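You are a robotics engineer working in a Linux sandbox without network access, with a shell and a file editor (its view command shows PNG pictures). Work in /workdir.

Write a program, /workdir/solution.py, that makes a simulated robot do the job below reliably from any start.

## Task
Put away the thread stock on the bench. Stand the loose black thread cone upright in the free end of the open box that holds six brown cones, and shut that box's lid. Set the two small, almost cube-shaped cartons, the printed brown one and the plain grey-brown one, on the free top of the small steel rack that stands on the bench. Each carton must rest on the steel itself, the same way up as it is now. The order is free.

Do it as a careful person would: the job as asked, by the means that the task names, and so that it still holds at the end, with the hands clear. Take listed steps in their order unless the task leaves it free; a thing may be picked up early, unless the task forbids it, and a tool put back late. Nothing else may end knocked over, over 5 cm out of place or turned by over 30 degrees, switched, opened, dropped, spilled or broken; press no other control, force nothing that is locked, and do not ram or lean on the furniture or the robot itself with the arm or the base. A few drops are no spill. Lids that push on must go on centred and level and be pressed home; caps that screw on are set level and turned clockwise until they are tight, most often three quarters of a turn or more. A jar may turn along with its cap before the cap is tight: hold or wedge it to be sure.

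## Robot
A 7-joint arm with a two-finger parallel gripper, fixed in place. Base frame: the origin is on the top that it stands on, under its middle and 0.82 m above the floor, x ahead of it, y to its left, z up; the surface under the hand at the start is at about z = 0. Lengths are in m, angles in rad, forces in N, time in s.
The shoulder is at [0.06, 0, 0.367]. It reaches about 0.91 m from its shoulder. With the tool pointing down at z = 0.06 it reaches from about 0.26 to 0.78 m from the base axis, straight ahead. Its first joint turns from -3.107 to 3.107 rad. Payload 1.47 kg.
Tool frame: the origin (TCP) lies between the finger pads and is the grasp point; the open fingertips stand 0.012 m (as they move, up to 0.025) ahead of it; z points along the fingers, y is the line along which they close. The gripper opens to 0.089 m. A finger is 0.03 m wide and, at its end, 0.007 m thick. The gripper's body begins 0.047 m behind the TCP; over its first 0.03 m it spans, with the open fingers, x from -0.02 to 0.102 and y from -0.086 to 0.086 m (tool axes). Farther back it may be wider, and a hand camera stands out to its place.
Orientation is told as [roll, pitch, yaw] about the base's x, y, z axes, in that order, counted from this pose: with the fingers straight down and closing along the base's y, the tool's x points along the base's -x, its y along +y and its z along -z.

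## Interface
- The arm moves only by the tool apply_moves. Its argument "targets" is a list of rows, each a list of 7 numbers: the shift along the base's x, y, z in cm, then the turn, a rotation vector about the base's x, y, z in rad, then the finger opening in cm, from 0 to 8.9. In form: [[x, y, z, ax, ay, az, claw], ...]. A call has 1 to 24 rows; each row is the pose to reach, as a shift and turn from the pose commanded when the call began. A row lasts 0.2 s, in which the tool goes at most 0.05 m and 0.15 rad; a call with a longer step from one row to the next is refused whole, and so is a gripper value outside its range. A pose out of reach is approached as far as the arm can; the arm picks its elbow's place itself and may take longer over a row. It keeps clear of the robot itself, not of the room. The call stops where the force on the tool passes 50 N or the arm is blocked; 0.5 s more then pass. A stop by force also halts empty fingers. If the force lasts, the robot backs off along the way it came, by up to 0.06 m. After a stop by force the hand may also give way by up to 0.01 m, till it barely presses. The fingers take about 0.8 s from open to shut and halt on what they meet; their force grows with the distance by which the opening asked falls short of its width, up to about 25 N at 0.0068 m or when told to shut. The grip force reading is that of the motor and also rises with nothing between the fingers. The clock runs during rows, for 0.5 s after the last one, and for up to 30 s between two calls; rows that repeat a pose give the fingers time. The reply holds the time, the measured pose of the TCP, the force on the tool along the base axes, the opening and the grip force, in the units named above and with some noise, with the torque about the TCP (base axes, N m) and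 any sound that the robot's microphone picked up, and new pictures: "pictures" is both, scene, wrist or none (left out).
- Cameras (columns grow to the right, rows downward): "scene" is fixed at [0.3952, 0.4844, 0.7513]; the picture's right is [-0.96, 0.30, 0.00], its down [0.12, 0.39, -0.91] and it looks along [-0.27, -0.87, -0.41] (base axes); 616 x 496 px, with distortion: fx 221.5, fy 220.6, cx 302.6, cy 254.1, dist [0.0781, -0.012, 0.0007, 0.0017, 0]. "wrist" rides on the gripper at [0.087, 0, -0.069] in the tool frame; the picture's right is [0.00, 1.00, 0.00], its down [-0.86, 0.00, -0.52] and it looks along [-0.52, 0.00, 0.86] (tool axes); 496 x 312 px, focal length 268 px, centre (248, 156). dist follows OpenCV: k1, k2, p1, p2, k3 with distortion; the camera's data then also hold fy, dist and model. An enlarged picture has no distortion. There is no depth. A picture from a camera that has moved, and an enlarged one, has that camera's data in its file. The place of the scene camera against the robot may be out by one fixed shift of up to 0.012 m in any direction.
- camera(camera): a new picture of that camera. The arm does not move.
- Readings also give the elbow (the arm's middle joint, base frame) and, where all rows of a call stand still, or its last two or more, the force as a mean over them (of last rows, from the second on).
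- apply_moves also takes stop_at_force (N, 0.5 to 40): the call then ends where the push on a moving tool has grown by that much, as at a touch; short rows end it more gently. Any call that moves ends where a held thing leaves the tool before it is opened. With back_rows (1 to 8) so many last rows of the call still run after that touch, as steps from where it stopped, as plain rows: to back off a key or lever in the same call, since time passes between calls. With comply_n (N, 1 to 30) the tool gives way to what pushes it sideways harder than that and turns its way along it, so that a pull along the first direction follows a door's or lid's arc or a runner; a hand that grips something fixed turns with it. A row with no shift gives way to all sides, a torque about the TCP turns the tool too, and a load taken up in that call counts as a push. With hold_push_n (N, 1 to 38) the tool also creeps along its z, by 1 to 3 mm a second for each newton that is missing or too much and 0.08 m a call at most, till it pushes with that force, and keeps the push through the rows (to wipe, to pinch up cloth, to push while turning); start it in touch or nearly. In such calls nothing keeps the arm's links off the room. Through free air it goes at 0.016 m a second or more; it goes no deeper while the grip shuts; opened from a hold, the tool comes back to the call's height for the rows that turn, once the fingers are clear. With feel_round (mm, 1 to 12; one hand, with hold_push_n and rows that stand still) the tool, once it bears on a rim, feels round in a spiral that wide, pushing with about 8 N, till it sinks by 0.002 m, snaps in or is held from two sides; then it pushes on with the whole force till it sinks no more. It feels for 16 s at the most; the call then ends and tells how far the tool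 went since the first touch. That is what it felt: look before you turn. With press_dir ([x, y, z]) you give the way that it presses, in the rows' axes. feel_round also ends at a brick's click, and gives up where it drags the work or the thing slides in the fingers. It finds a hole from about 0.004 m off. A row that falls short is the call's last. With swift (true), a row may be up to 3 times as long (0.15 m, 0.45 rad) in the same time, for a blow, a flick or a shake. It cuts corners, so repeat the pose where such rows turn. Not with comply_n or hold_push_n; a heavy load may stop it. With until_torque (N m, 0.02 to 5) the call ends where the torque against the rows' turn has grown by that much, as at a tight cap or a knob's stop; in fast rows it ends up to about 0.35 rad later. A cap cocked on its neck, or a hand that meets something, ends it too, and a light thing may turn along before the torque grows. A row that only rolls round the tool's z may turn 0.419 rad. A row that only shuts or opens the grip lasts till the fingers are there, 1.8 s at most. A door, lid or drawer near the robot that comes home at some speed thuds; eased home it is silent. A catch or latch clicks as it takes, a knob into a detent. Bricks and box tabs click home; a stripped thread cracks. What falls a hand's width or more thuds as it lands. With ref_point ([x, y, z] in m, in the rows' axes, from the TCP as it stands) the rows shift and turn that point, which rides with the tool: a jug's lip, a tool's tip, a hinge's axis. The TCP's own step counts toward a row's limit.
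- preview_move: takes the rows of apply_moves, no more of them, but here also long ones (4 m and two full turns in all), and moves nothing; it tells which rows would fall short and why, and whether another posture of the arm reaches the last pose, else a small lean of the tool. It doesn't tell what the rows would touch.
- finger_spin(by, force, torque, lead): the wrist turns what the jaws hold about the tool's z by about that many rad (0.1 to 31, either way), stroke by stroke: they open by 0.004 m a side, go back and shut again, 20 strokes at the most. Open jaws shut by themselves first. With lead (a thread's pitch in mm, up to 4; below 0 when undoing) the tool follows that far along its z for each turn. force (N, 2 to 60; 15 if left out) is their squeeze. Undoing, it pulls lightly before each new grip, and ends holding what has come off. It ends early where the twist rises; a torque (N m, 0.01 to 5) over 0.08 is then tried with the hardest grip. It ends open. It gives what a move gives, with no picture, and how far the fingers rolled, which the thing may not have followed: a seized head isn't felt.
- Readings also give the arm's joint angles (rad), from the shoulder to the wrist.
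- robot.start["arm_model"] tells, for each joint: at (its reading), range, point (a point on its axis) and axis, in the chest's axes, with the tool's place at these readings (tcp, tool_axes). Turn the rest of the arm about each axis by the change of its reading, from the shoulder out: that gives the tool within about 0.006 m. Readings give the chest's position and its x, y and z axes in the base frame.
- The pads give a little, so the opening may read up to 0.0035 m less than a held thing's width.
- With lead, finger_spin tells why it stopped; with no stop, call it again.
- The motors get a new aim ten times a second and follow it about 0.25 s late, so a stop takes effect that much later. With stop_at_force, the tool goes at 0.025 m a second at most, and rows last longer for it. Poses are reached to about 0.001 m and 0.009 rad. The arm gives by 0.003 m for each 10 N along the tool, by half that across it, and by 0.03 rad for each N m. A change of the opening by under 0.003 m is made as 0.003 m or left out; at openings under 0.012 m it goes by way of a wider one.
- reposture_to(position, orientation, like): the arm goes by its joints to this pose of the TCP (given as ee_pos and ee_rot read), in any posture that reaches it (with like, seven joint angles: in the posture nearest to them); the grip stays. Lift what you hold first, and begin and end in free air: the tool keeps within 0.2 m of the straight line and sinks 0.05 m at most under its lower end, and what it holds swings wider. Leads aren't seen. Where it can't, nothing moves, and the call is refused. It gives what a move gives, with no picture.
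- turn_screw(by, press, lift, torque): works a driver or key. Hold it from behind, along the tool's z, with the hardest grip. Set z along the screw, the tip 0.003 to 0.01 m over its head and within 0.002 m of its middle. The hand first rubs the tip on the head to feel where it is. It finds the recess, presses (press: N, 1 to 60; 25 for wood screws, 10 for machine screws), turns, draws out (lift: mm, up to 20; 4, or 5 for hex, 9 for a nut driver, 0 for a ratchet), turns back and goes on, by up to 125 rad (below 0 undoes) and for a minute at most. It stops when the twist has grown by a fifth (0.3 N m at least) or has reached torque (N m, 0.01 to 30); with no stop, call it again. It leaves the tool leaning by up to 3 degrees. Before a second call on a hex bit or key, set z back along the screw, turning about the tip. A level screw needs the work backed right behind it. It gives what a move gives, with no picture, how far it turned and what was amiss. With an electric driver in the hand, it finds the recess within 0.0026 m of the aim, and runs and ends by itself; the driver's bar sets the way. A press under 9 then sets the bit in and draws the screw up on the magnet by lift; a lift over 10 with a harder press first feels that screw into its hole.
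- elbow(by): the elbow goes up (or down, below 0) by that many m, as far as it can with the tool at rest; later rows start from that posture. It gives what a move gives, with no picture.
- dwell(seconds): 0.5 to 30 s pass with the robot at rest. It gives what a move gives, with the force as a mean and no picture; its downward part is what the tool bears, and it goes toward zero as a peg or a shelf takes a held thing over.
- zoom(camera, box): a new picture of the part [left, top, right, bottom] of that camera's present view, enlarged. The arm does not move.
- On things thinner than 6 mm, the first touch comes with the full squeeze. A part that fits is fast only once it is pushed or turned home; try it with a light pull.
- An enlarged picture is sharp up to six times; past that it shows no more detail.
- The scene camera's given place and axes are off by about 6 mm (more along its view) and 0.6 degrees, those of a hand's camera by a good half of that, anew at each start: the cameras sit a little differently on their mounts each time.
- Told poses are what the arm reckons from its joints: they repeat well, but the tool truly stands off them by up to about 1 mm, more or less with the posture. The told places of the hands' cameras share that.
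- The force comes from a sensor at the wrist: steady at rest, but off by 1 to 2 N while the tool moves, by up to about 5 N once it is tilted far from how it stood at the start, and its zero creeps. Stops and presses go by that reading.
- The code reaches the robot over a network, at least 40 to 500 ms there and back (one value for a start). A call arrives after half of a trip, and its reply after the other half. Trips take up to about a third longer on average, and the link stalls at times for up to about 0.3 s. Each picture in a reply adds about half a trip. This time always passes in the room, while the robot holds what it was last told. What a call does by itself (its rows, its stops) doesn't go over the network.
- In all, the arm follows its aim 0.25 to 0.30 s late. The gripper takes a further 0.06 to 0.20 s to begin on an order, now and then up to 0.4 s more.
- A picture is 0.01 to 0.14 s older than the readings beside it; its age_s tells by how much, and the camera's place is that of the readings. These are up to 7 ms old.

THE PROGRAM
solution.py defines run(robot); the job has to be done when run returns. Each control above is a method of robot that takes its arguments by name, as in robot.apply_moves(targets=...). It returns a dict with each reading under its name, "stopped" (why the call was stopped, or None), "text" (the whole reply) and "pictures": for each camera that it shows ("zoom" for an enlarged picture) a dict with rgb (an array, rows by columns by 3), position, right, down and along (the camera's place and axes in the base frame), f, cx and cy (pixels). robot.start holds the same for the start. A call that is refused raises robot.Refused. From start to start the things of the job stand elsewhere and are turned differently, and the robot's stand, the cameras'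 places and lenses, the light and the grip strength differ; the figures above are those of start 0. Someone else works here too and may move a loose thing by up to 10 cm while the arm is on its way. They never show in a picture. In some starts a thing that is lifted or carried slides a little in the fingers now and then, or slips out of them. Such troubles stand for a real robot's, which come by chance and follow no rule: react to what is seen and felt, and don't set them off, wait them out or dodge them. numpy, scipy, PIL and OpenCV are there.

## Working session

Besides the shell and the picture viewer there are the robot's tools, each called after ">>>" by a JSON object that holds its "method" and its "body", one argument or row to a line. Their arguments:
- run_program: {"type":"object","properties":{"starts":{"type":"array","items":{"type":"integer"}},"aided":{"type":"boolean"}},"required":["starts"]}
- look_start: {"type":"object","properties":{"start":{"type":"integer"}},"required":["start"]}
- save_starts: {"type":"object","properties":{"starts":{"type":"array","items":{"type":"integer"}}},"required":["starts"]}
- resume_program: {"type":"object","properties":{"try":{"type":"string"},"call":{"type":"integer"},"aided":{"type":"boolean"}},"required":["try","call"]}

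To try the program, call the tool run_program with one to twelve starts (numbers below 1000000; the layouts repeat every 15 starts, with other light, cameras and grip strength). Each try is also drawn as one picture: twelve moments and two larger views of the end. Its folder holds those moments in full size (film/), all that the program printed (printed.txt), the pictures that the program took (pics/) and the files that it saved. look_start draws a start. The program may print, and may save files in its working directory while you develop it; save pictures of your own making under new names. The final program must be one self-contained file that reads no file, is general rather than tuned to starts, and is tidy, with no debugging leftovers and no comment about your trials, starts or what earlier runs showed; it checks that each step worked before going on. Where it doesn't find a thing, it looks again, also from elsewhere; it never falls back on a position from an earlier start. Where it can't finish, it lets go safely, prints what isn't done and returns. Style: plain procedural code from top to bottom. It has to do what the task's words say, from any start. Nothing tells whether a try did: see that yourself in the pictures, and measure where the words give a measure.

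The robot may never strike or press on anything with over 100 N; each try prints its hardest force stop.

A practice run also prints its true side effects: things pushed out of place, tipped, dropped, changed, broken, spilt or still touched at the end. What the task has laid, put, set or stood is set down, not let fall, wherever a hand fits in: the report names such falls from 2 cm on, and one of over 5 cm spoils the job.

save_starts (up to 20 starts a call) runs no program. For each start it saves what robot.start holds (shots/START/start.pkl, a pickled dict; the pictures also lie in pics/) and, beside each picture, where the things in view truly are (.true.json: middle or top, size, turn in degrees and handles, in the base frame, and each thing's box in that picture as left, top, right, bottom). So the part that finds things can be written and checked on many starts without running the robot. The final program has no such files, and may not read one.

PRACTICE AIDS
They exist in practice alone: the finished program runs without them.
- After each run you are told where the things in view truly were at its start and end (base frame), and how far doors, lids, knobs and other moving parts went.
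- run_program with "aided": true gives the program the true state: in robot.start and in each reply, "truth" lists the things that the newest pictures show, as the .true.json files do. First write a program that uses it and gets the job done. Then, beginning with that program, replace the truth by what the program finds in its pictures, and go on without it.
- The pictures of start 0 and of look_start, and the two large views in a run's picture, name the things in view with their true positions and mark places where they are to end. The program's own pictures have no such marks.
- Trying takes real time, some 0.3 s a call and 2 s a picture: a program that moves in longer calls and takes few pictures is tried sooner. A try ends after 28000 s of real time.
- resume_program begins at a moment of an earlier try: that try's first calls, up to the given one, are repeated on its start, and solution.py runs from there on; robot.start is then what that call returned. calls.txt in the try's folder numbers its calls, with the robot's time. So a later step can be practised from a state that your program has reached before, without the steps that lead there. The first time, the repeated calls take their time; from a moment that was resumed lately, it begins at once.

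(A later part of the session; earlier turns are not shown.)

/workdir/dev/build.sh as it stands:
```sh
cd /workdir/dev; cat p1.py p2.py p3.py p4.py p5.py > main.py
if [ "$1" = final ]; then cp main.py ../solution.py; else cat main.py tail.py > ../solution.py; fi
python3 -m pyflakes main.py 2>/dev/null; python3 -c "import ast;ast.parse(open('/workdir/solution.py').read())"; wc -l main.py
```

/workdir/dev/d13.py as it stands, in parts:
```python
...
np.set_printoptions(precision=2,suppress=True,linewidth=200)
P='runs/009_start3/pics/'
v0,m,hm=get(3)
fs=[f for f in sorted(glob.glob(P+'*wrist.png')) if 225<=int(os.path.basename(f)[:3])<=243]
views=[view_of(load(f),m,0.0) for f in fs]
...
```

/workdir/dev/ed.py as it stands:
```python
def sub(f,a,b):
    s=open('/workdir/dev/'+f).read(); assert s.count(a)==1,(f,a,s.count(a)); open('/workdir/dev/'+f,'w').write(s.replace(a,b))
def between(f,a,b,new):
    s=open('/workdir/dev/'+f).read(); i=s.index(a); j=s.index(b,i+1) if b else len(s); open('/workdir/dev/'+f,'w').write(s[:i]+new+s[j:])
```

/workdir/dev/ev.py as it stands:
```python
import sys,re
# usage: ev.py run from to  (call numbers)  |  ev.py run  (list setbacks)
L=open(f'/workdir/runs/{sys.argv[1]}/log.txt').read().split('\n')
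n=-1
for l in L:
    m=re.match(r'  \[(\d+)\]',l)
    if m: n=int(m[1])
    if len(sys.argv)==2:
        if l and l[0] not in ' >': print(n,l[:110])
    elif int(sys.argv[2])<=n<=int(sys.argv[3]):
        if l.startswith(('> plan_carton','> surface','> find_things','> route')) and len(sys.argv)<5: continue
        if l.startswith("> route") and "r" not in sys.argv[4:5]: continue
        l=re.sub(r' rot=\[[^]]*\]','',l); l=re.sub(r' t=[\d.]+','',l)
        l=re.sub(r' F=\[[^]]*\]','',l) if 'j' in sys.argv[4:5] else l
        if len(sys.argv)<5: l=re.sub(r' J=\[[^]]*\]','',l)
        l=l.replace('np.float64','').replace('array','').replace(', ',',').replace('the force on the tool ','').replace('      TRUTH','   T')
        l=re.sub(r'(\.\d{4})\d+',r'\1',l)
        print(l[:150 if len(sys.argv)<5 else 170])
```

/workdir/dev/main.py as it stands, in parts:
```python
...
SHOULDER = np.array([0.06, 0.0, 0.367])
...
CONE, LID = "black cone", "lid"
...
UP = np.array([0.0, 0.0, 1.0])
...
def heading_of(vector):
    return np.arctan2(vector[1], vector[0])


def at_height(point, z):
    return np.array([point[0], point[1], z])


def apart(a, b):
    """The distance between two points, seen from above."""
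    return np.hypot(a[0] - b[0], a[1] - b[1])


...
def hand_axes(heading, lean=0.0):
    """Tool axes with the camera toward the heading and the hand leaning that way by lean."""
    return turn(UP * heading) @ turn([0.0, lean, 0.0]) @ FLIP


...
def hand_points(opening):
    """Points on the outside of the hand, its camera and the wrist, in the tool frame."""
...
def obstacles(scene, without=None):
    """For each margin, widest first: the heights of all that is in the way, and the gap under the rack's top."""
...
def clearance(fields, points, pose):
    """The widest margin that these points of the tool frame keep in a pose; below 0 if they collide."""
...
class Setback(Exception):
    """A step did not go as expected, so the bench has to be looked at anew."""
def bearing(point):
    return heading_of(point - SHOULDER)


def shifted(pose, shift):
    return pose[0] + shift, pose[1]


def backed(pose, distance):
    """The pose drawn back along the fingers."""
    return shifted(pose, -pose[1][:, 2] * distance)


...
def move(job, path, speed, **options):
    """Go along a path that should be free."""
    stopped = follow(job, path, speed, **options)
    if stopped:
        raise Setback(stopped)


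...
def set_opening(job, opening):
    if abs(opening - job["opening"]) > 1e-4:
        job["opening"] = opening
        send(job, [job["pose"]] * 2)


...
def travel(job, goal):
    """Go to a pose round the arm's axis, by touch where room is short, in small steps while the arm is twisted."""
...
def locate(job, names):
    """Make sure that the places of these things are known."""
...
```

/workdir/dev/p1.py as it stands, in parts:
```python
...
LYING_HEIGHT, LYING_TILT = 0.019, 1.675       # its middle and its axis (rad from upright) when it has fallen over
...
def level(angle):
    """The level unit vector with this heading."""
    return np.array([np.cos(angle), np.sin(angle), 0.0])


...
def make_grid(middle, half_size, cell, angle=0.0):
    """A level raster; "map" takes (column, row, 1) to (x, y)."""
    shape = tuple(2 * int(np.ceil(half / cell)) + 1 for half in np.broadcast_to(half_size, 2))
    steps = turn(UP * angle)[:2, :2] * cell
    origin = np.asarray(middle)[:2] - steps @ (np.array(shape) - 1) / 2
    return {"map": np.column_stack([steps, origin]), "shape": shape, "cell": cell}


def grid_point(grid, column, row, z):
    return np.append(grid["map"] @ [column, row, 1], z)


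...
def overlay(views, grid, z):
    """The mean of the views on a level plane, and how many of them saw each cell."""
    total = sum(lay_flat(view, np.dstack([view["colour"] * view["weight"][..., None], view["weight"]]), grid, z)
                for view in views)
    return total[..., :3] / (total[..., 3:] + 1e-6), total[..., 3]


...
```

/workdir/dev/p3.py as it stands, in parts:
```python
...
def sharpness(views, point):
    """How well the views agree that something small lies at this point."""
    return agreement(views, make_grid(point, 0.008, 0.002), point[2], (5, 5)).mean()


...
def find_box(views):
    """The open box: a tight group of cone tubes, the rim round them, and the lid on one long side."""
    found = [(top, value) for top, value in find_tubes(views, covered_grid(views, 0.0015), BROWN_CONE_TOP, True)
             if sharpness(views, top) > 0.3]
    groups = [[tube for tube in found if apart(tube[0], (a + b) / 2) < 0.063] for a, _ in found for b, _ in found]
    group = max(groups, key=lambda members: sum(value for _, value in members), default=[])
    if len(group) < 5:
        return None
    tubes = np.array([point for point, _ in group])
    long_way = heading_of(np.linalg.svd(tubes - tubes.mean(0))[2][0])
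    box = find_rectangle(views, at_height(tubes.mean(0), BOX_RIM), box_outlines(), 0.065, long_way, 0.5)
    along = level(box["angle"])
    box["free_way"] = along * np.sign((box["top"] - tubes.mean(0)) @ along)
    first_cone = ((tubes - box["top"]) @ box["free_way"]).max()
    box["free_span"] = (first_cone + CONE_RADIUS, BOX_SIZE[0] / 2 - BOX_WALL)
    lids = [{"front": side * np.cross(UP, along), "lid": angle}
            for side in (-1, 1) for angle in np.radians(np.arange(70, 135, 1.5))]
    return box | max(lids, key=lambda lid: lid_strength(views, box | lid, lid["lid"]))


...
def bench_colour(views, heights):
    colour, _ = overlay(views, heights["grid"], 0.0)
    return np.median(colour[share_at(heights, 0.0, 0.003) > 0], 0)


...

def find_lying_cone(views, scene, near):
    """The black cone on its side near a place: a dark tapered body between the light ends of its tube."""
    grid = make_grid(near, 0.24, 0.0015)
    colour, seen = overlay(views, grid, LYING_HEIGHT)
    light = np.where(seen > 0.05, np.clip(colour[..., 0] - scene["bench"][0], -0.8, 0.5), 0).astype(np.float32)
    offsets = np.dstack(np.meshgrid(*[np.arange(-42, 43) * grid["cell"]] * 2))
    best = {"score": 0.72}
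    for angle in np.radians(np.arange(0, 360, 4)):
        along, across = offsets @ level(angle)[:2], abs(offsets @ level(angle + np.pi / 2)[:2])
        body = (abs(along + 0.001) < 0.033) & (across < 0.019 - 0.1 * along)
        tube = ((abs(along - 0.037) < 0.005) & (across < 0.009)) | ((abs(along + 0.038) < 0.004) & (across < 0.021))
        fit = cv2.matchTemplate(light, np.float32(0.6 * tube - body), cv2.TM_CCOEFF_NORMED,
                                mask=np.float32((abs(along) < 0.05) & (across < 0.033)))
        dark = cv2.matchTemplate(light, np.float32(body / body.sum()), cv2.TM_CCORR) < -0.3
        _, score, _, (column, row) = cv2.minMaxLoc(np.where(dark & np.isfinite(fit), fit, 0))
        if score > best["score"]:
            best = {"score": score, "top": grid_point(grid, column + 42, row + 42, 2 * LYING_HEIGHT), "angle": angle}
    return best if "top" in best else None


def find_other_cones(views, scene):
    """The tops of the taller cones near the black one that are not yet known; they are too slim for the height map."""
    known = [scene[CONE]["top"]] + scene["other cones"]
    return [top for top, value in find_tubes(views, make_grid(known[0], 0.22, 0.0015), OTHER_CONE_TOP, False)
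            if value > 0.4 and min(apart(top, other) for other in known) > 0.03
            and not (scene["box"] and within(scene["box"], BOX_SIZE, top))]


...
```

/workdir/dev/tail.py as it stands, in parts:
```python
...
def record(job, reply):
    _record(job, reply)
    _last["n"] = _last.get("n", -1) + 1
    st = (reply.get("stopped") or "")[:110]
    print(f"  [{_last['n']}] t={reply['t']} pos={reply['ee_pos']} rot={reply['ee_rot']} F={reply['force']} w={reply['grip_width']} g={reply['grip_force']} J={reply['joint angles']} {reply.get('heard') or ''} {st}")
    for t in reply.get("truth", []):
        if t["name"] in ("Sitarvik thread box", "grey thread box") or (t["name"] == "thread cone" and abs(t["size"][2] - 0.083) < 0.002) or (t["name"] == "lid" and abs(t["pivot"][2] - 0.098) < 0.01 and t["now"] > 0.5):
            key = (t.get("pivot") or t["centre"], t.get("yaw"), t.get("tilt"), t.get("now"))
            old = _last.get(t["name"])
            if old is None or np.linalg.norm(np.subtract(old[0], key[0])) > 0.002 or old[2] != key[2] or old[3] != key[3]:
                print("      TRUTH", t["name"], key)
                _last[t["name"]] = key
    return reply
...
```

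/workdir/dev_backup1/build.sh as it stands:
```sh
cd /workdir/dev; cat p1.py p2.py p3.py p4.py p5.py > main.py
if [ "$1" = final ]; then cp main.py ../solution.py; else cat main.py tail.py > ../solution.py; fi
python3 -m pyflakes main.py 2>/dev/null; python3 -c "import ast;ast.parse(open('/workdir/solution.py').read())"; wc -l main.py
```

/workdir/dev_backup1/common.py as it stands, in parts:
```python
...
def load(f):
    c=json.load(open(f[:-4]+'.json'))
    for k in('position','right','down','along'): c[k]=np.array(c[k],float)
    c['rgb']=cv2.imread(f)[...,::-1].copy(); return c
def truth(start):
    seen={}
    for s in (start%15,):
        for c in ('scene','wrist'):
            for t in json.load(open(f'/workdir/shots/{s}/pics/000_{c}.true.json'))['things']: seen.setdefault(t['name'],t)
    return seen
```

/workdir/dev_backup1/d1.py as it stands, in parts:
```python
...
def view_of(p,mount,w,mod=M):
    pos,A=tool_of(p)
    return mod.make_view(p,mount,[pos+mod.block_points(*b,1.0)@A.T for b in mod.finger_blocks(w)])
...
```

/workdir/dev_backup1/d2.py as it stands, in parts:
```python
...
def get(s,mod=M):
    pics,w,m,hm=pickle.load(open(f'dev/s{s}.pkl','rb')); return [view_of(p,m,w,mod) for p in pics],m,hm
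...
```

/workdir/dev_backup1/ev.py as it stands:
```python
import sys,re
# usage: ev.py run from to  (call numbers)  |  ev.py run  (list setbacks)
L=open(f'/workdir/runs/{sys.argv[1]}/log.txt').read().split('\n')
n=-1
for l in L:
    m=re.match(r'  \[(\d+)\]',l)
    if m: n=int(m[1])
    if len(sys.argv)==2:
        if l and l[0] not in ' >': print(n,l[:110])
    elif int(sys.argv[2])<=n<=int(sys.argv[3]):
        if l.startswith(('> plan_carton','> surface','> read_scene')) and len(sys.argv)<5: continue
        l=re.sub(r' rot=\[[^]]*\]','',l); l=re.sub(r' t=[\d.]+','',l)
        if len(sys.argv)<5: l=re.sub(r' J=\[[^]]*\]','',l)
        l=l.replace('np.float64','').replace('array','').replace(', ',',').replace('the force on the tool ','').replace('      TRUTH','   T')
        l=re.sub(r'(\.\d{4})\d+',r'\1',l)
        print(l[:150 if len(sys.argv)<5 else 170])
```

View /workdir/v/a.png

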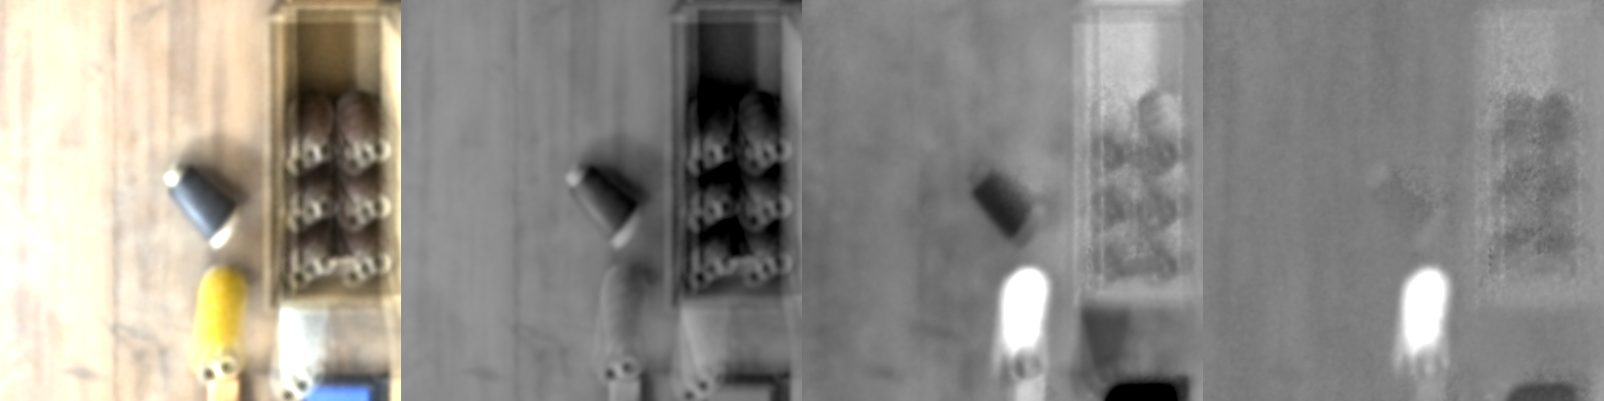

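```bash
cd /workdir/dev; python3 - <<'E'
from ed import *
between('p3.py','def find_lying_cone','def find_other_cones','''def find_lying_cone(views, scene, near):
    """The black cone on its side near a place: a lone tapered body, darker and greyer than the bench."""
    grid = make_grid(near, 0.24, 0.0015)
    colour, seen = overlay(views, grid, LYING_HEIGHT)
    black = np.float32(np.clip((scene["bench"] - colour) @ [0.4, 2.5, 0.0], 0, 0.8) / 0.8 * (seen > 0.05))
    offsets = np.dstack(np.meshgrid(*[np.arange(-40, 41) * grid["cell"]] * 2))
    best = {"score": 0.6}
    for angle in np.radians(np.arange(0, 360, 3)):
        along, across = offsets @ level(angle)[:2], abs(offsets @ level(angle + np.pi / 2)[:2])
        beyond = np.maximum(abs(along) - 0.032, across - 0.019 + 0.1 * along)
        body, border = beyond < 0, (beyond >= 0) & (beyond < 0.01)
        fit = cv2.filter2D(black, -1, np.float32(body / body.sum() - border / border.sum()))
        _, score, _, (column, row) = cv2.minMaxLoc(fit)
        if score > best["score"]:
            best = {"score": score, "top": grid_point(grid, column, row, 2 * LYING_HEIGHT), "angle": angle}
    return best if "top" in best else None


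''')
sub('p3.py','if sharpness(views, top) > 0.3]','if sharpness(views, top) > 0.55]')
E
sh build.sh; cd ..; cat > dev/d12.py <<'E'
import sys; sys.path.insert(0,'dev')
from d2 import *
import inspect
np.set_printoptions(precision=3,suppress=True,linewidth=200)
exec(inspect.getsource(M.find_lying_cone).replace('"score": 0.6','"score": 0.0'),M.__dict__)
P='runs/009_start3/pics/'
v0,m,hm=get(3); sc={'bench':M.bench_colour(v0,hm)}
c=np.array([.12,.75,.019])
print('true',np.arctan2(0.742-0.795,0.108-0.16)%(2*np.pi))
for lo,hi in ((236,241),(225,243),(100,135),(285,330),(340,385)):
    fs=[f for f in sorted(glob.glob(P+'*wrist.png')) if lo<=int(os.path.basename(f)[:3])<=hi]
    vs=[view_of(load(f),m,0.0) for f in fs]
    t=time.time(); print(lo,len(vs),M.find_lying_cone(vs,sc,c),round(time.time()-t,1))
for s in (0,2,3,7,11,12,14):
    views,m,hm=get(s); sc={'bench':M.bench_colour(views,hm)}; c=np.array(truth(s)['thread cone']['centre'])
    print(s,c,M.find_lying_cone(views,sc,c),M.find_lying_cone(views[-6:],sc,c), M.find_box(views)['top'])
E
python3 dev/d12.py
```

```text
1337 main.py
true 3.9365143385808548
236 3 {'score': 0.5717777609825134, 'top': array([0.138, 0.768, 0.038]), 'angle': np.float64(0.9424777960769379)} 1.0
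225 6 {'score': 0.5717777609825134, 'top': array([0.138, 0.768, 0.038]), 'angle': np.float64(0.9424777960769379)} 1.0
100 11 {'score': 0.5721032023429871, 'top': array([0.121, 0.758, 0.038]), 'angle': np.float64(4.5553093477052)} 0.8
285 14 {'score': 0.5897358059883118, 'top': array([0.138, 0.766, 0.038]), 'angle': np.float64(3.9269908169872414)} 0.9
340 15 {'score': 0.5863187909126282, 'top': array([0.138, 0.766, 0.038]), 'angle': np.float64(3.9269908169872414)} 0.9
0 [ 0.55  -0.12   0.042] {'score': 0.49797898530960083, 'top': array([ 0.556, -0.126,  0.038]), 'angle': np.float64(5.235987755982989)} {'score': 0.45284008979797363, 'top': array([ 0.778, -0.254,  0.038]), 'angle': np.float64(0.10471975511965978)} [ 0.48  -0.268  0.097]
2 [ 0.55  -0.12   0.042] {'score': 0.454558402299881, 'top': array([ 0.552, -0.117,  0.038]), 'angle': np.float64(3.0892327760299634)} {'score': 0.4784277081489563, 'top': array([ 0.549, -0.115,  0.038]), 'angle': np.float64(3.2986722862692828)} [ 0.48  -0.268  0.097]
3 [0.12  0.75  0.042] {'score': 0.5777919292449951, 'top': array([0.12 , 0.754, 0.038]), 'angle': np.float64(4.60766922526503)} {'score': 0.6125378012657166, 'top': array([0.12 , 0.756, 0.038]), 'angle': np.float64(4.60766922526503)} [0.271 0.676 0.097]
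7 [0.12  0.25  0.042] {'score': 0.46424439549446106, 'top': array([0.255, 0.481, 0.038]), 'angle': np.float64(1.6755160819145565)} {'score': 0.4178716242313385, 'top': array([0.249, 0.357, 0.038]), 'angle': np.float64(3.246312408709453)} [0.27  0.18  0.097]
11 [ 0.55  -0.12   0.042] {'score': 0.5010907649993896, 'top': array([ 0.549, -0.12 ,  0.038]), 'angle': np.float64(2.827433388230814)} {'score': 0.5378713607788086, 'top': array([ 0.553, -0.118,  0.038]), 'angle': np.float64(0.05235987755982989)} [ 0.476 -0.269  0.097]
12 [ 0.5   -0.12   0.042] {'score': 0.45054271817207336, 'top': array([ 0.506, -0.124,  0.038]), 'angle': np.float64(5.550147021341968)} {'score': 0.44200780987739563, 'top': array([ 0.725, -0.252,  0.038]), 'angle': np.float64(0.10471975511965978)} [ 0.43  -0.269  0.097]
14 [ 0.55  -0.12   0.042] {'score': 0.4731729328632355, 'top': array([ 0.558, -0.124,  0.038]), 'angle': np.float64(5.3930673886624785)} {'score': 0.4664362370967865, 'top': array([ 0.554, -0.118,  0.038]), 'angle': np.float64(3.0892327760299634)} [ 0.48  -0.272  0.097]
```

```bash
cd /workdir; cat dev/build.sh; cat > dev/topple.py <<'E'


# ---- dev test: lay the cone over first
_stow = stow_cone
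def stow_cone(job):
    if "toppled" not in job:
        job["toppled"] = True
        locate(job, ("box", CONE))
        scene = job["scene"]
        seed = int(abs(job["robot"].start["pictures"]["wrist"]["rgb"].astype(int).sum())) % 1000
        rng = np.random.default_rng(seed)
        top = scene[CONE]["top"]
        fields = obstacles(scene, CONE)
        for _ in range(200):
            way = level(heading_of(scene["box"]["front"]) + rng.uniform(-1.9, 1.9))
            axes = hand_axes(bearing(top), -0.3 if apart(top, SHOULDER) > 0.65 else 0.0)
            a, b = (backed((at_height(top, 0.07) + way * d, axes), 0.025) for d in (-0.04, 0.035))
            if min(clearance(fields, hand_points(0.0), p) for p in (a, b)) >= 0.004 and clearance(fields, np.zeros((1, 3)), (at_height(top, 0.04) + way * 0.08, axes)) > 0.02:
                break
        print("TOPPLE", way)
        set_opening(job, 0.0)
        travel(job, shifted(a, UP * 0.1))
        move(job, [a], 0.05)
        move(job, [b], 0.05)
        move(job, [shifted(b, UP * 0.1)], 0.08)
        job["robot"].dwell(seconds=3)
        raise Setback("toppled for the test")
    _stow(job)
_persist = persist
def persist(job, name, *a):
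    return _persist(job, name, *a) if name == CONE else False
E
cat dev/main.py dev/tail.py dev/topple.py > solution.py; sed -i 's/best = {"score": 0.6}/best = {"score": 0.45}/' solution.py
```

```text
cd /workdir/dev; cat p1.py p2.py p3.py p4.py p5.py > main.py
if [ "$1" = final ]; then cp main.py ../solution.py; else cat main.py tail.py > ../solution.py; fi
python3 -m pyflakes main.py 2>/dev/null; python3 -c "import ast;ast.parse(open('/workdir/solution.py').read())"; wc -l main.py
```

>>> {"method": "run_program", "body": {
  "starts": [30,33,37,31],
  "aided": true
}}

```text
start 30: the program ran to its end; ended at 2613 s after 2294 calls; force stops 0; side effects: none; picture: runs/015_start30/film.png
truly, at the start (base frame, m): thread cone middle [0.55, -0.12, 0.042], turned 90.0 degrees; rack box 4 top [0.48, -0.27, 0.003], turned 90.0 degrees; lid middle [0.48, -0.337, 0.154], turned to 105.0 degrees (shut 0.0, open 130.0); Sitarvik thread box middle [0.163, -0.221, 0.05], turned 41.0 degrees; bench rack shelf top [0.112, -0.49, 0.27], turned 90.0 degrees; grey thread box middle [0.04, -0.22, 0.043], turned 90.0 degrees; lid middle [-0.046, -0.49, 0.366], turned to -0.0 degrees (shut 0.0, open 130.0); Sitarvik box of orange thread middle [-0.041, -0.49, 0.318], turned -180.0 degrees; Sitarvik box of blue thread middle [-0.26, -0.49, 0.318], turned -180.0 degrees
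truly, at the end (base frame, m): thread cone middle [0.613, -0.053, 0.042], turned -151.0 degrees; lid middle [0.48, -0.337, 0.154], turned to 105.0 degrees (shut 0.0, open 130.0); Sitarvik thread box middle [0.163, -0.221, 0.05], turned 41.0 degrees; grey thread box middle [0.04, -0.22, 0.043], turned 90.0 degrees; thread cone middle [0.66, -0.16, 0.054], turned -120.0 degrees; thread cone middle [0.67, -0.24, 0.054], turned -70.0 degrees; thread cone middle [0.581, -0.247, 0.048], turned 127.0 degrees; rubber stamp middle [0.78, -0.16, 0.039], turned -180.0 degrees; thread cone middle [0.53, -0.247, 0.048], turned -159.0 degrees; thread cone middle [0.48, -0.247, 0.048], turned -85.0 degrees; thread cone middle [0.581, -0.295, 0.048], turned 90.0 degrees; thread cone middle [0.53, -0.295, 0.048], turned 164.0 degrees; Sitarvik box of brown thread middle [0.48, -0.27, 0.048], turned 90.0 degrees; thread cone middle [0.48, -0.295, 0.048], turned -122.0 degrees; sample drawer middle [0.46, -0.046, -0.118], slid to 0.0 (shut 0.0, open 0.32); ink pad middle [0.81, -0.309, 0.008], turned -180.0 degrees
truly, parts that move: lid turns from 0 (shut) to 130 (open) degrees: 105 at the start, 105 to 105 on the way, 105 at the end; lid turns from 0 (shut) to 130 (open) degrees: -0 at the start, -0 to -0 on the way, -0 at the end; lid turns from 0 (shut) to 130 (open) degrees: -0 at the start, -0 to -0 on the way, -0 at the end; lid turns from 0 (shut) to 130 (open) degrees: 105 at the start, 105 to 105 on the way, 105 at the end; lid turns from 0 (shut) to 130 (open) degrees: -0 at the start, -0 to -0 on the way, -0 at the end; lid turns from 0 (shut) to 130 (open) degrees: -0 at the start, -0 to -0 on the way, -0 at the end; sample drawer slides from 0 (shut) to 320 (open) mm: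 0 at the start, 0 to 0 on the way, 0 at the end
TOPPLE [-0.9555 -0.2949  0.    ]
black cone: toppled for the test
black cone: the arm fell short
black cone: the arm fell short
black cone: the arm fell short
black cone: the arm fell short
black cone: the arm fell short
black cone: the arm fell short
black cone: the arm fell short
Not done: black cone, lid, printed brown carton, plain grey carton

start 33: the program ran to its end; ended at 385 s after 164 calls; force stops 0; side effects: none; picture: runs/015_start33/film.png
truly, at the start (base frame, m): thread cone middle [0.12, 0.75, 0.042], turned 180.0 degrees; rack box 4 top [0.27, 0.68, 0.003], turned 180.0 degrees; lid middle [0.337, 0.68, 0.154], turned to 105.0 degrees (shut 0.0, open 130.0); Sitarvik thread box middle [0.22, 0.41, 0.05], turned 180.0 degrees; bench rack shelf top [0.49, 0.312, 0.27], turned 180.0 degrees; grey thread box middle [0.205, 0.272, 0.043], turned 149.0 degrees
truly, at the end (base frame, m): thread cone middle [0.27, 0.604, 0.045], turned 121.0 degrees; lid middle [0.337, 0.68, 0.154], turned to 105.0 degrees (shut 0.0, open 130.0); Sitarvik thread box middle [0.22, 0.41, 0.05], turned 180.0 degrees; bench rack shelf top [0.49, 0.312, 0.27], turned 180.0 degrees; thread cone middle [0.247, 0.68, 0.048], turned 5.0 degrees; thread cone middle [0.295, 0.68, 0.048], turned -32.0 degrees; Sitarvik box of brown thread middle [0.27, 0.68, 0.048], turned 180.0 degrees; thread cone middle [0.247, 0.73, 0.048], turned -69.0 degrees; thread cone middle [0.295, 0.73, 0.048], turned -106.0 degrees; thread cone middle [0.247, 0.78, 0.048], turned -143.0 degrees; thread cone middle [0.295, 0.78, 0.048], turned 180.0 degrees; thread cone middle [0.24, 0.87, 0.054], turned 20.0 degrees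; thread cone middle [0.16, 0.86, 0.054], turned -30.0 degrees; lid middle [0.515, 0.899, 0.098], turned to -0.0 degrees (shut 0.0, open 130.0)
truly, parts that move: lid turns from 0 (shut) to 130 (open) degrees: 105 at the start, 105 to 105 on the way, 105 at the end; lid turns from 0 (shut) to 130 (open) degrees: 105 at the start, 105 to 105 on the way, 105 at the end; lid turns from 0 (shut) to 130 (open) degrees: -0 at the start, -0 to -0 on the way, -0 at the end; lid turns from 0 (shut) to 130 (open) degrees: -0 at the start, -0 to -0 on the way, -0 at the end; lid turns from 0 (shut) to 130 (open) degrees: -0 at the start, -0 to -0 on the way, -0 at the end; lid turns from 0 (shut) to 130 (open) degrees: -0 at the start, -0 to -0 on the way, -0 at the end; lid turns from 0 (shut) to 130 (open) degrees: -0 at the start, -0 to -0 on the way, -0 at the end; lid turns from 0 (shut) to 130 (open) degrees: -0 at the start, -0 to -0 on the way, -0 at the end
black cone: the arm fell short
Not done: lid, printed brown carton, plain grey carton

start 37: the program ran to its end; ended at 1644 s after 739 calls; force stops 0; side effects: rack box cone tipped; picture: runs/015_start37/film.png
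truly, at the start (base frame, m): thread cone middle [0.12, 0.25, 0.042], turned -180.0 degrees; lid middle [0.337, 0.18, 0.154], turned to 105.0 degrees (shut 0.0, open 130.0); Sitarvik thread box middle [0.224, -0.097, 0.05], turned 74.0 degrees; bench rack shelf top [0.49, -0.188, 0.27], turned -180.0 degrees; grey thread box middle [0.21, -0.24, 0.043], turned 171.0 degrees; lid middle [0.49, -0.346, 0.366], turned to -0.0 degrees (shut 0.0, open 130.0); Sitarvik box of orange thread middle [0.49, -0.341, 0.318], turned -90.0 degrees; lid middle [0.49, -0.565, 0.366], turned to -0.0 degrees (shut 0.0, open 130.0); Sitarvik box of blue thread middle [0.49, -0.56, 0.318], turned -90.0 degrees
truly, at the end (base frame, m): thread cone middle [0.059, 0.241, 0.019], turned 64.0 degrees; lid middle [0.337, 0.18, 0.154], turned to 105.0 degrees (shut 0.0, open 130.0); Sitarvik thread box middle [0.224, -0.097, 0.05], turned 74.0 degrees; bench rack shelf top [0.49, -0.188, 0.27], turned -180.0 degrees; grey thread box middle [0.21, -0.24, 0.043], turned 171.0 degrees
truly, parts that move: lid turns from 0 (shut) to 130 (open) degrees: 105 at the start, 105 to 105 on the way, 105 at the end; lid turns from 0 (shut) to 130 (open) degrees: -0 at the start, -0 to -0 on the way, -0 at the end; lid turns from 0 (shut) to 130 (open) degrees: -0 at the start, -0 to -0 on the way, -0 at the end; lid turns from 0 (shut) to 130 (open) degrees: -0 at the start, -0 to -0 on the way, -0 at the end; lid turns from 0 (shut) to 130 (open) degrees: 105 at the start, 105 to 105 on the way, 105 at the end; lid turns from 0 (shut) to 130 (open) degrees: -0 at the start, -0 to -0 on the way, -0 at the end; lid turns from 0 (shut) to 130 (open) degrees: -0 at the start, -0 to -0 on the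 way, -0 at the end
TOPPLE [-0.9077 -0.4196  0.    ]
black cone: toppled for the test
black cone: the arm fell short
black cone: stopped in row 7: the force on the tool changed by as much as was asked; the commanded pose now lies on the row's line, as far along as the tool got
black cone: the arm fell short
black cone: the arm fell short
black cone: the arm fell short
black cone: the black cone was not found
black cone: the black cone was not found
Not done: black cone, lid, plain grey carton, printed brown carton

start 31: the program ran to its end; ended at 364 s after 195 calls; force stops 0; side effects: none; picture: runs/015_start31/film.png
truly, at the start (base frame, m): thread cone middle [0.6, -0.12, 0.042], turned 90.0 degrees; rack box 4 top [0.53, -0.27, 0.003], turned 90.0 degrees; lid middle [0.53, -0.337, 0.154], turned to 105.0 degrees (shut 0.0, open 130.0); Sitarvik thread box middle [0.196, -0.233, 0.05], turned 5.0 degrees; bench rack shelf top [0.162, -0.49, 0.27], turned 90.0 degrees; grey thread box middle [0.072, -0.22, 0.043], turned 90.0 degrees; lid middle [0.004, -0.49, 0.366], turned to -0.0 degrees (shut 0.0, open 130.0); thread cone middle [-0.014, -0.39, 0.318], turned -143.0 degrees; Sitarvik box of orange thread middle [0.009, -0.49, 0.318], turned 180.0 degrees
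truly, at the end (base frame, m): thread cone middle [0.456, -0.27, 0.045], turned 117.0 degrees; lid middle [0.53, -0.337, 0.154], turned to 105.0 degrees (shut 0.0, open 130.0); Sitarvik thread box middle [0.196, -0.233, 0.05], turned 5.0 degrees; bench rack shelf top [0.162, -0.49, 0.27], turned 90.0 degrees; grey thread box middle [0.072, -0.22, 0.043], turned 90.0 degrees; thread cone middle [0.53, -0.247, 0.048], turned -85.0 degrees; thread cone middle [0.53, -0.295, 0.048], turned -122.0 degrees; Sitarvik box of brown thread middle [0.53, -0.27, 0.048], turned 90.0 degrees; thread cone middle [0.58, -0.247, 0.048], turned -159.0 degrees; thread cone middle [0.58, -0.295, 0.048], turned 164.0 degrees; thread cone middle [0.63, -0.247, 0.048], turned 127.0 degrees; thread cone middle [0.63, -0.295, 0.048], turned 90.0 degrees; thread cone middle [0.72, -0.24, 0.054], turned -70.0 degrees; thread cone middle [0.71, -0.16, 0.054], turned -120.0 degrees; lid middle [0.75, -0.514, 0.098], turned to -0.0 degrees (shut 0.0, open 130.0)
truly, parts that move: lid turns from 0 (shut) to 130 (open) degrees: 105 at the start, 105 to 105 on the way, 105 at the end; lid turns from 0 (shut) to 130 (open) degrees: -0 at the start, -0 to -0 on the way, -0 at the end; lid turns from 0 (shut) to 130 (open) degrees: -0 at the start, -0 to -0 on the way, -0 at the end; lid turns from 0 (shut) to 130 (open) degrees: 105 at the start, 105 to 105 on the way, 105 at the end; lid turns from 0 (shut) to 130 (open) degrees: -0 at the start, -0 to -0 on the way, -0 at the end; lid turns from 0 (shut) to 130 (open) degrees: -0 at the start, -0 to -0 on the way, -0 at the end; sample drawer slides from 0 (shut) to 320 (open) mm: 0 at the start, 0 to 0 on the way, 0 at the end; lid turns from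 0 (shut) to 130 (open) degrees: -0 at the start, -0 to -0 on the way, -0 at the end
TOPPLE [0.7757 0.6311 0.    ]
black cone: toppled for the test
Not done: lid, printed brown carton, plain grey carton
```

```bash
cd /workdir; python3 dev/ev.py 015_start30; python3 dev/ev.py 015_start33;python3 dev/ev.py 015_start37; grep -n "TRUTH thread\|plan_cone\|SETBACK" runs/015_start3[0137]/log.txt | cut -c1-190 | head -70
```

```text
66 TOPPLE [-0.9555 -0.2949  0.    ]
73 black cone: toppled for the test
300 black cone: the arm fell short
593 black cone: the arm fell short
930 black cone: the arm fell short
1241 black cone: the arm fell short
1576 black cone: the arm fell short
1888 black cone: the arm fell short
2236 black cone: the arm fell short
2266 Not done: black cone, lid, printed brown carton, plain grey carton
20 black cone: the arm fell short
158 Not done: lid, printed brown carton, plain grey carton
79 TOPPLE [-0.9077 -0.4196  0.    ]
86 black cone: toppled for the test
122 black cone: the arm fell short
176 black cone: stopped in row 7: the force on the tool changed by as much as was asked; the commanded pose now li
216 black cone: the arm fell short
280 black cone: the arm fell short
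342 black cone: the arm fell short
590 black cone: the black cone was not found
723 black cone: the black cone was not found
726 Not done: black cone, lid, plain grey carton, printed brown carton
runs/015_start30/log.txt:2:      TRUTH thread cone ([0.55, -0.12, 0.042], 90.0, 0, None)
runs/015_start30/log.txt:103:      TRUTH thread cone ([0.536, -0.147, 0.042], 96.0, 40, None)
runs/015_start30/log.txt:105:      TRUTH thread cone ([0.522, -0.174, 0.019], 163.0, 96, None)
runs/015_start30/log.txt:157:> plan_cone_rescue (0.7s) ('[ 0.5211 -0.1711  0.0345] head=57 lean=0.35 roll=1.35', np.float64(0.3500000000000014))
runs/015_start30/log.txt:165:      TRUTH thread cone ([0.521, -0.173, 0.139], 162.0, 95, None)
runs/015_start30/log.txt:166:> plan_cone_parking (1.2s) [ 0.5006 -0.1046  0.0346] head=0 lean=0.35 roll=0.23
runs/015_start30/log.txt:169:      TRUTH thread cone ([0.521, -0.173, 0.179], 162.0, 95, None)
runs/015_start30/log.txt:171:      TRUTH thread cone ([0.498, -0.107, 0.179], 105.0, 95, None)
runs/015_start30/log.txt:173:      TRUTH thread cone ([0.497, -0.105, 0.098], 106.0, 96, None)
runs/015_start30/log.txt:175:      TRUTH thread cone ([0.498, -0.105, 0.036], 106.0, 96, None)
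runs/015_start30/log.txt:177:      TRUTH thread cone ([0.497, -0.105, 0.019], 106.0, 96, None)
runs/015_start30/log.txt:203:> plan_cone_rescue (0.8s) ('[ 0.4965 -0.1038  0.0345] head=-174 lean=0.35 roll=-2.80', np.float64(-1.3249999999999986))
runs/015_start30/log.txt:213:      TRUTH thread cone ([0.497, -0.104, 0.139], 107.0, 96, None)
runs/015_start30/log.txt:214:> plan_cone_parking (1.2s) [ 0.5966 -0.0566  0.0402] head=0 lean=-1.32 roll=0.11
runs/015_start30/log.txt:217:      TRUTH thread cone ([0.588, -0.072, 0.125], -168.0, 39, None)
runs/015_start30/log.txt:219:      TRUTH thread cone ([0.613, -0.056, 0.122], -152.0, 0, None)
runs/015_start30/log.txt:222:      TRUTH thread cone ([0.613, -0.056, 0.059], -152.0, 0, None)
runs/015_start30/log.txt:224:      TRUTH thread cone ([0.614, -0.057, 0.042], -152.0, 0, None)
runs/015_start30/log.txt:340:> plan_cone (5.0s) (np.float64(0.0037), '[ 0.6129 -0.0565  0.068 ] head=-15 lean=-0.00 roll=-0.16')
runs/015_start30/log.txt:375:      TRUTH thread cone ([0.614, -0.057, 0.162], -152.0, 0, None)
runs/015_start30/log.txt:378:      TRUTH thread cone ([0.614, -0.056, 0.202], -152.0, 0, None)
runs/015_start30/log.txt:384:      TRUTH thread cone ([0.58, -0.113, 0.202], -131.0, 1, None)
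runs/015_start30/log.txt:390:      TRUTH thread cone ([0.554, -0.146, 0.201], -117.0, 0, None)
runs/015_start30/log.txt:393:      TRUTH thread cone ([0.553, -0.145, 0.221], -118.0, 1, None)
runs/015_start30/log.txt:400:      TRUTH thread cone ([0.566, -0.129, 0.209], -125.0, 0, None)
runs/015_start30/log.txt:406:      TRUTH thread cone ([0.584, -0.106, 0.194], -134.0, 1, None)
runs/015_start30/log.txt:412:      TRUTH thread cone ([0.599, -0.082, 0.177], -143.0, 0, None)
runs/015_start30/log.txt:418:      TRUTH thread cone ([0.613, -0.057, 0.161], -152.0, 0, None)
runs/015_start30/log.txt:424:      TRUTH thread cone ([0.613, -0.057, 0.099], -152.0, 0, None)
runs/015_start30/log.txt:426:      TRUTH thread cone ([0.613, -0.055, 0.042], -152.0, 0, None)
runs/015_start30/log.txt:664:> plan_cone (4.4s) (np.float64(0.0037), '[ 0.6126 -0.0543  0.068 ] head=-15 lean=-0.00 roll=-0.16')
runs/015_start30/log.txt:699:      TRUTH thread cone ([0.613, -0.055, 0.162], -152.0, 0, None)
runs/015_start30/log.txt:702:      TRUTH thread cone ([0.613, -0.055, 0.202], -152.0, 0, None)
runs/015_start30/log.txt:708:      TRUTH thread cone ([0.579, -0.112, 0.202], -131.0, 1, None)
runs/015_start30/log.txt:714:      TRUTH thread cone ([0.555, -0.146, 0.202], -117.0, 0, None)
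runs/015_start30/log.txt:717:      TRUTH thread cone ([0.553, -0.145, 0.222], -117.0, 0, None)
runs/015_start30/log.txt:724:      TRUTH thread cone ([0.566, -0.129, 0.21], -124.0, 0, None)
runs/015_start30/log.txt:730:      TRUTH thread cone ([0.583, -0.106, 0.193], -133.0, 0, None)
runs/015_start30/log.txt:736:      TRUTH thread cone ([0.599, -0.081, 0.178], -142.0, 0, None)
runs/015_start30/log.txt:742:      TRUTH thread cone ([0.613, -0.055, 0.161], -152.0, 0, None)
runs/015_start30/log.txt:748:      TRUTH thread cone ([0.614, -0.056, 0.098], -152.0, 0, None)
runs/015_start30/log.txt:750:      TRUTH thread cone ([0.613, -0.055, 0.042], -152.0, 0, None)
runs/015_start30/log.txt:1032:> plan_cone (5.5s) (np.float64(0.0037), '[ 0.6134 -0.0544  0.068 ] head=-15 lean=-0.00 roll=-0.16')
runs/015_start30/log.txt:1067:      TRUTH thread cone ([0.613, -0.055, 0.162], -152.0, 0, None)
runs/015_start30/log.txt:1070:      TRUTH thread cone ([0.613, -0.055, 0.202], -152.0, 0, None)
runs/015_start30/log.txt:1076:      TRUTH thread cone ([0.58, -0.112, 0.202], -131.0, 0, None)
runs/015_start30/log.txt:1082:      TRUTH thread cone ([0.553, -0.146, 0.202], -117.0, 0, None)
runs/015_start30/log.txt:1085:      TRUTH thread cone ([0.552, -0.145, 0.222], -117.0, 0, None)
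runs/015_start30/log.txt:1092:      TRUTH thread cone ([0.565, -0.128, 0.21], -124.0, 0, None)
runs/015_start30/log.txt:1098:      TRUTH thread cone ([0.582, -0.106, 0.193], -133.0, 0, None)
runs/015_start30/log.txt:1104:      TRUTH thread cone ([0.598, -0.081, 0.177], -142.0, 0, None)
runs/015_start30/log.txt:1110:      TRUTH thread cone ([0.613, -0.055, 0.161], -152.0, 0, None)
runs/015_start30/log.txt:1116:      TRUTH thread cone ([0.613, -0.055, 0.098], -152.0, 0, None)
runs/015_start30/log.txt:1118:      TRUTH thread cone ([0.613, -0.054, 0.042], -152.0, 0, None)
runs/015_start30/log.txt:1374:> plan_cone (5.3s) (np.float64(0.0064), '[ 0.6121 -0.0531  0.068 ] head=-15 lean=-0.00 roll=-0.17')
runs/015_start30/log.txt:1409:      TRUTH thread cone ([0.613, -0.054, 0.162], -152.0, 0, None)
runs/015_start30/log.txt:1412:      TRUTH thread cone ([0.613, -0.054, 0.202], -152.0, 0, None)
runs/015_start30/log.txt:1418:      TRUTH thread cone ([0.58, -0.111, 0.202], -131.0, 0, None)
runs/015_start30/log.txt:1424:      TRUTH thread cone ([0.553, -0.146, 0.202], -116.0, 0, None)
runs/015_start30/log.txt:1427:      TRUTH thread cone ([0.551, -0.144, 0.221], -117.0, 1, None)
runs/015_start30/log.txt:1434:      TRUTH thread cone ([0.565, -0.127, 0.209], -124.0, 1, None)
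runs/015_start30/log.txt:1440:      TRUTH thread cone ([0.582, -0.105, 0.193], -133.0, 0, None)
runs/015_start30/log.txt:1446:      TRUTH thread cone ([0.598, -0.079, 0.178], -142.0, 0, None)
runs/015_start30/log.txt:1452:      TRUTH thread cone ([0.612, -0.054, 0.161], -152.0, 0, None)
runs/015_start30/log.txt:1458:      TRUTH thread cone ([0.612, -0.053, 0.098], -152.0, 0, None)
runs/015_start30/log.txt:1460:      TRUTH thread cone ([0.613, -0.054, 0.042], -152.0, 0, None)
runs/015_start30/log.txt:1740:> plan_cone (4.4s) (np.float64(0.0064), '[ 0.612  -0.0536  0.068 ] head=-15 lean=-0.00 roll=-0.16')
runs/015_start30/log.txt:1775:      TRUTH thread cone ([0.613, -0.054, 0.162], -152.0, 0, None)
runs/015_start30/log.txt:1778:      TRUTH thread cone ([0.613, -0.055, 0.202], -152.0, 0, None)
runs/015_start30/log.txt:1784:      TRUTH thread cone ([0.581, -0.111, 0.203], -131.0, 0, None)
```

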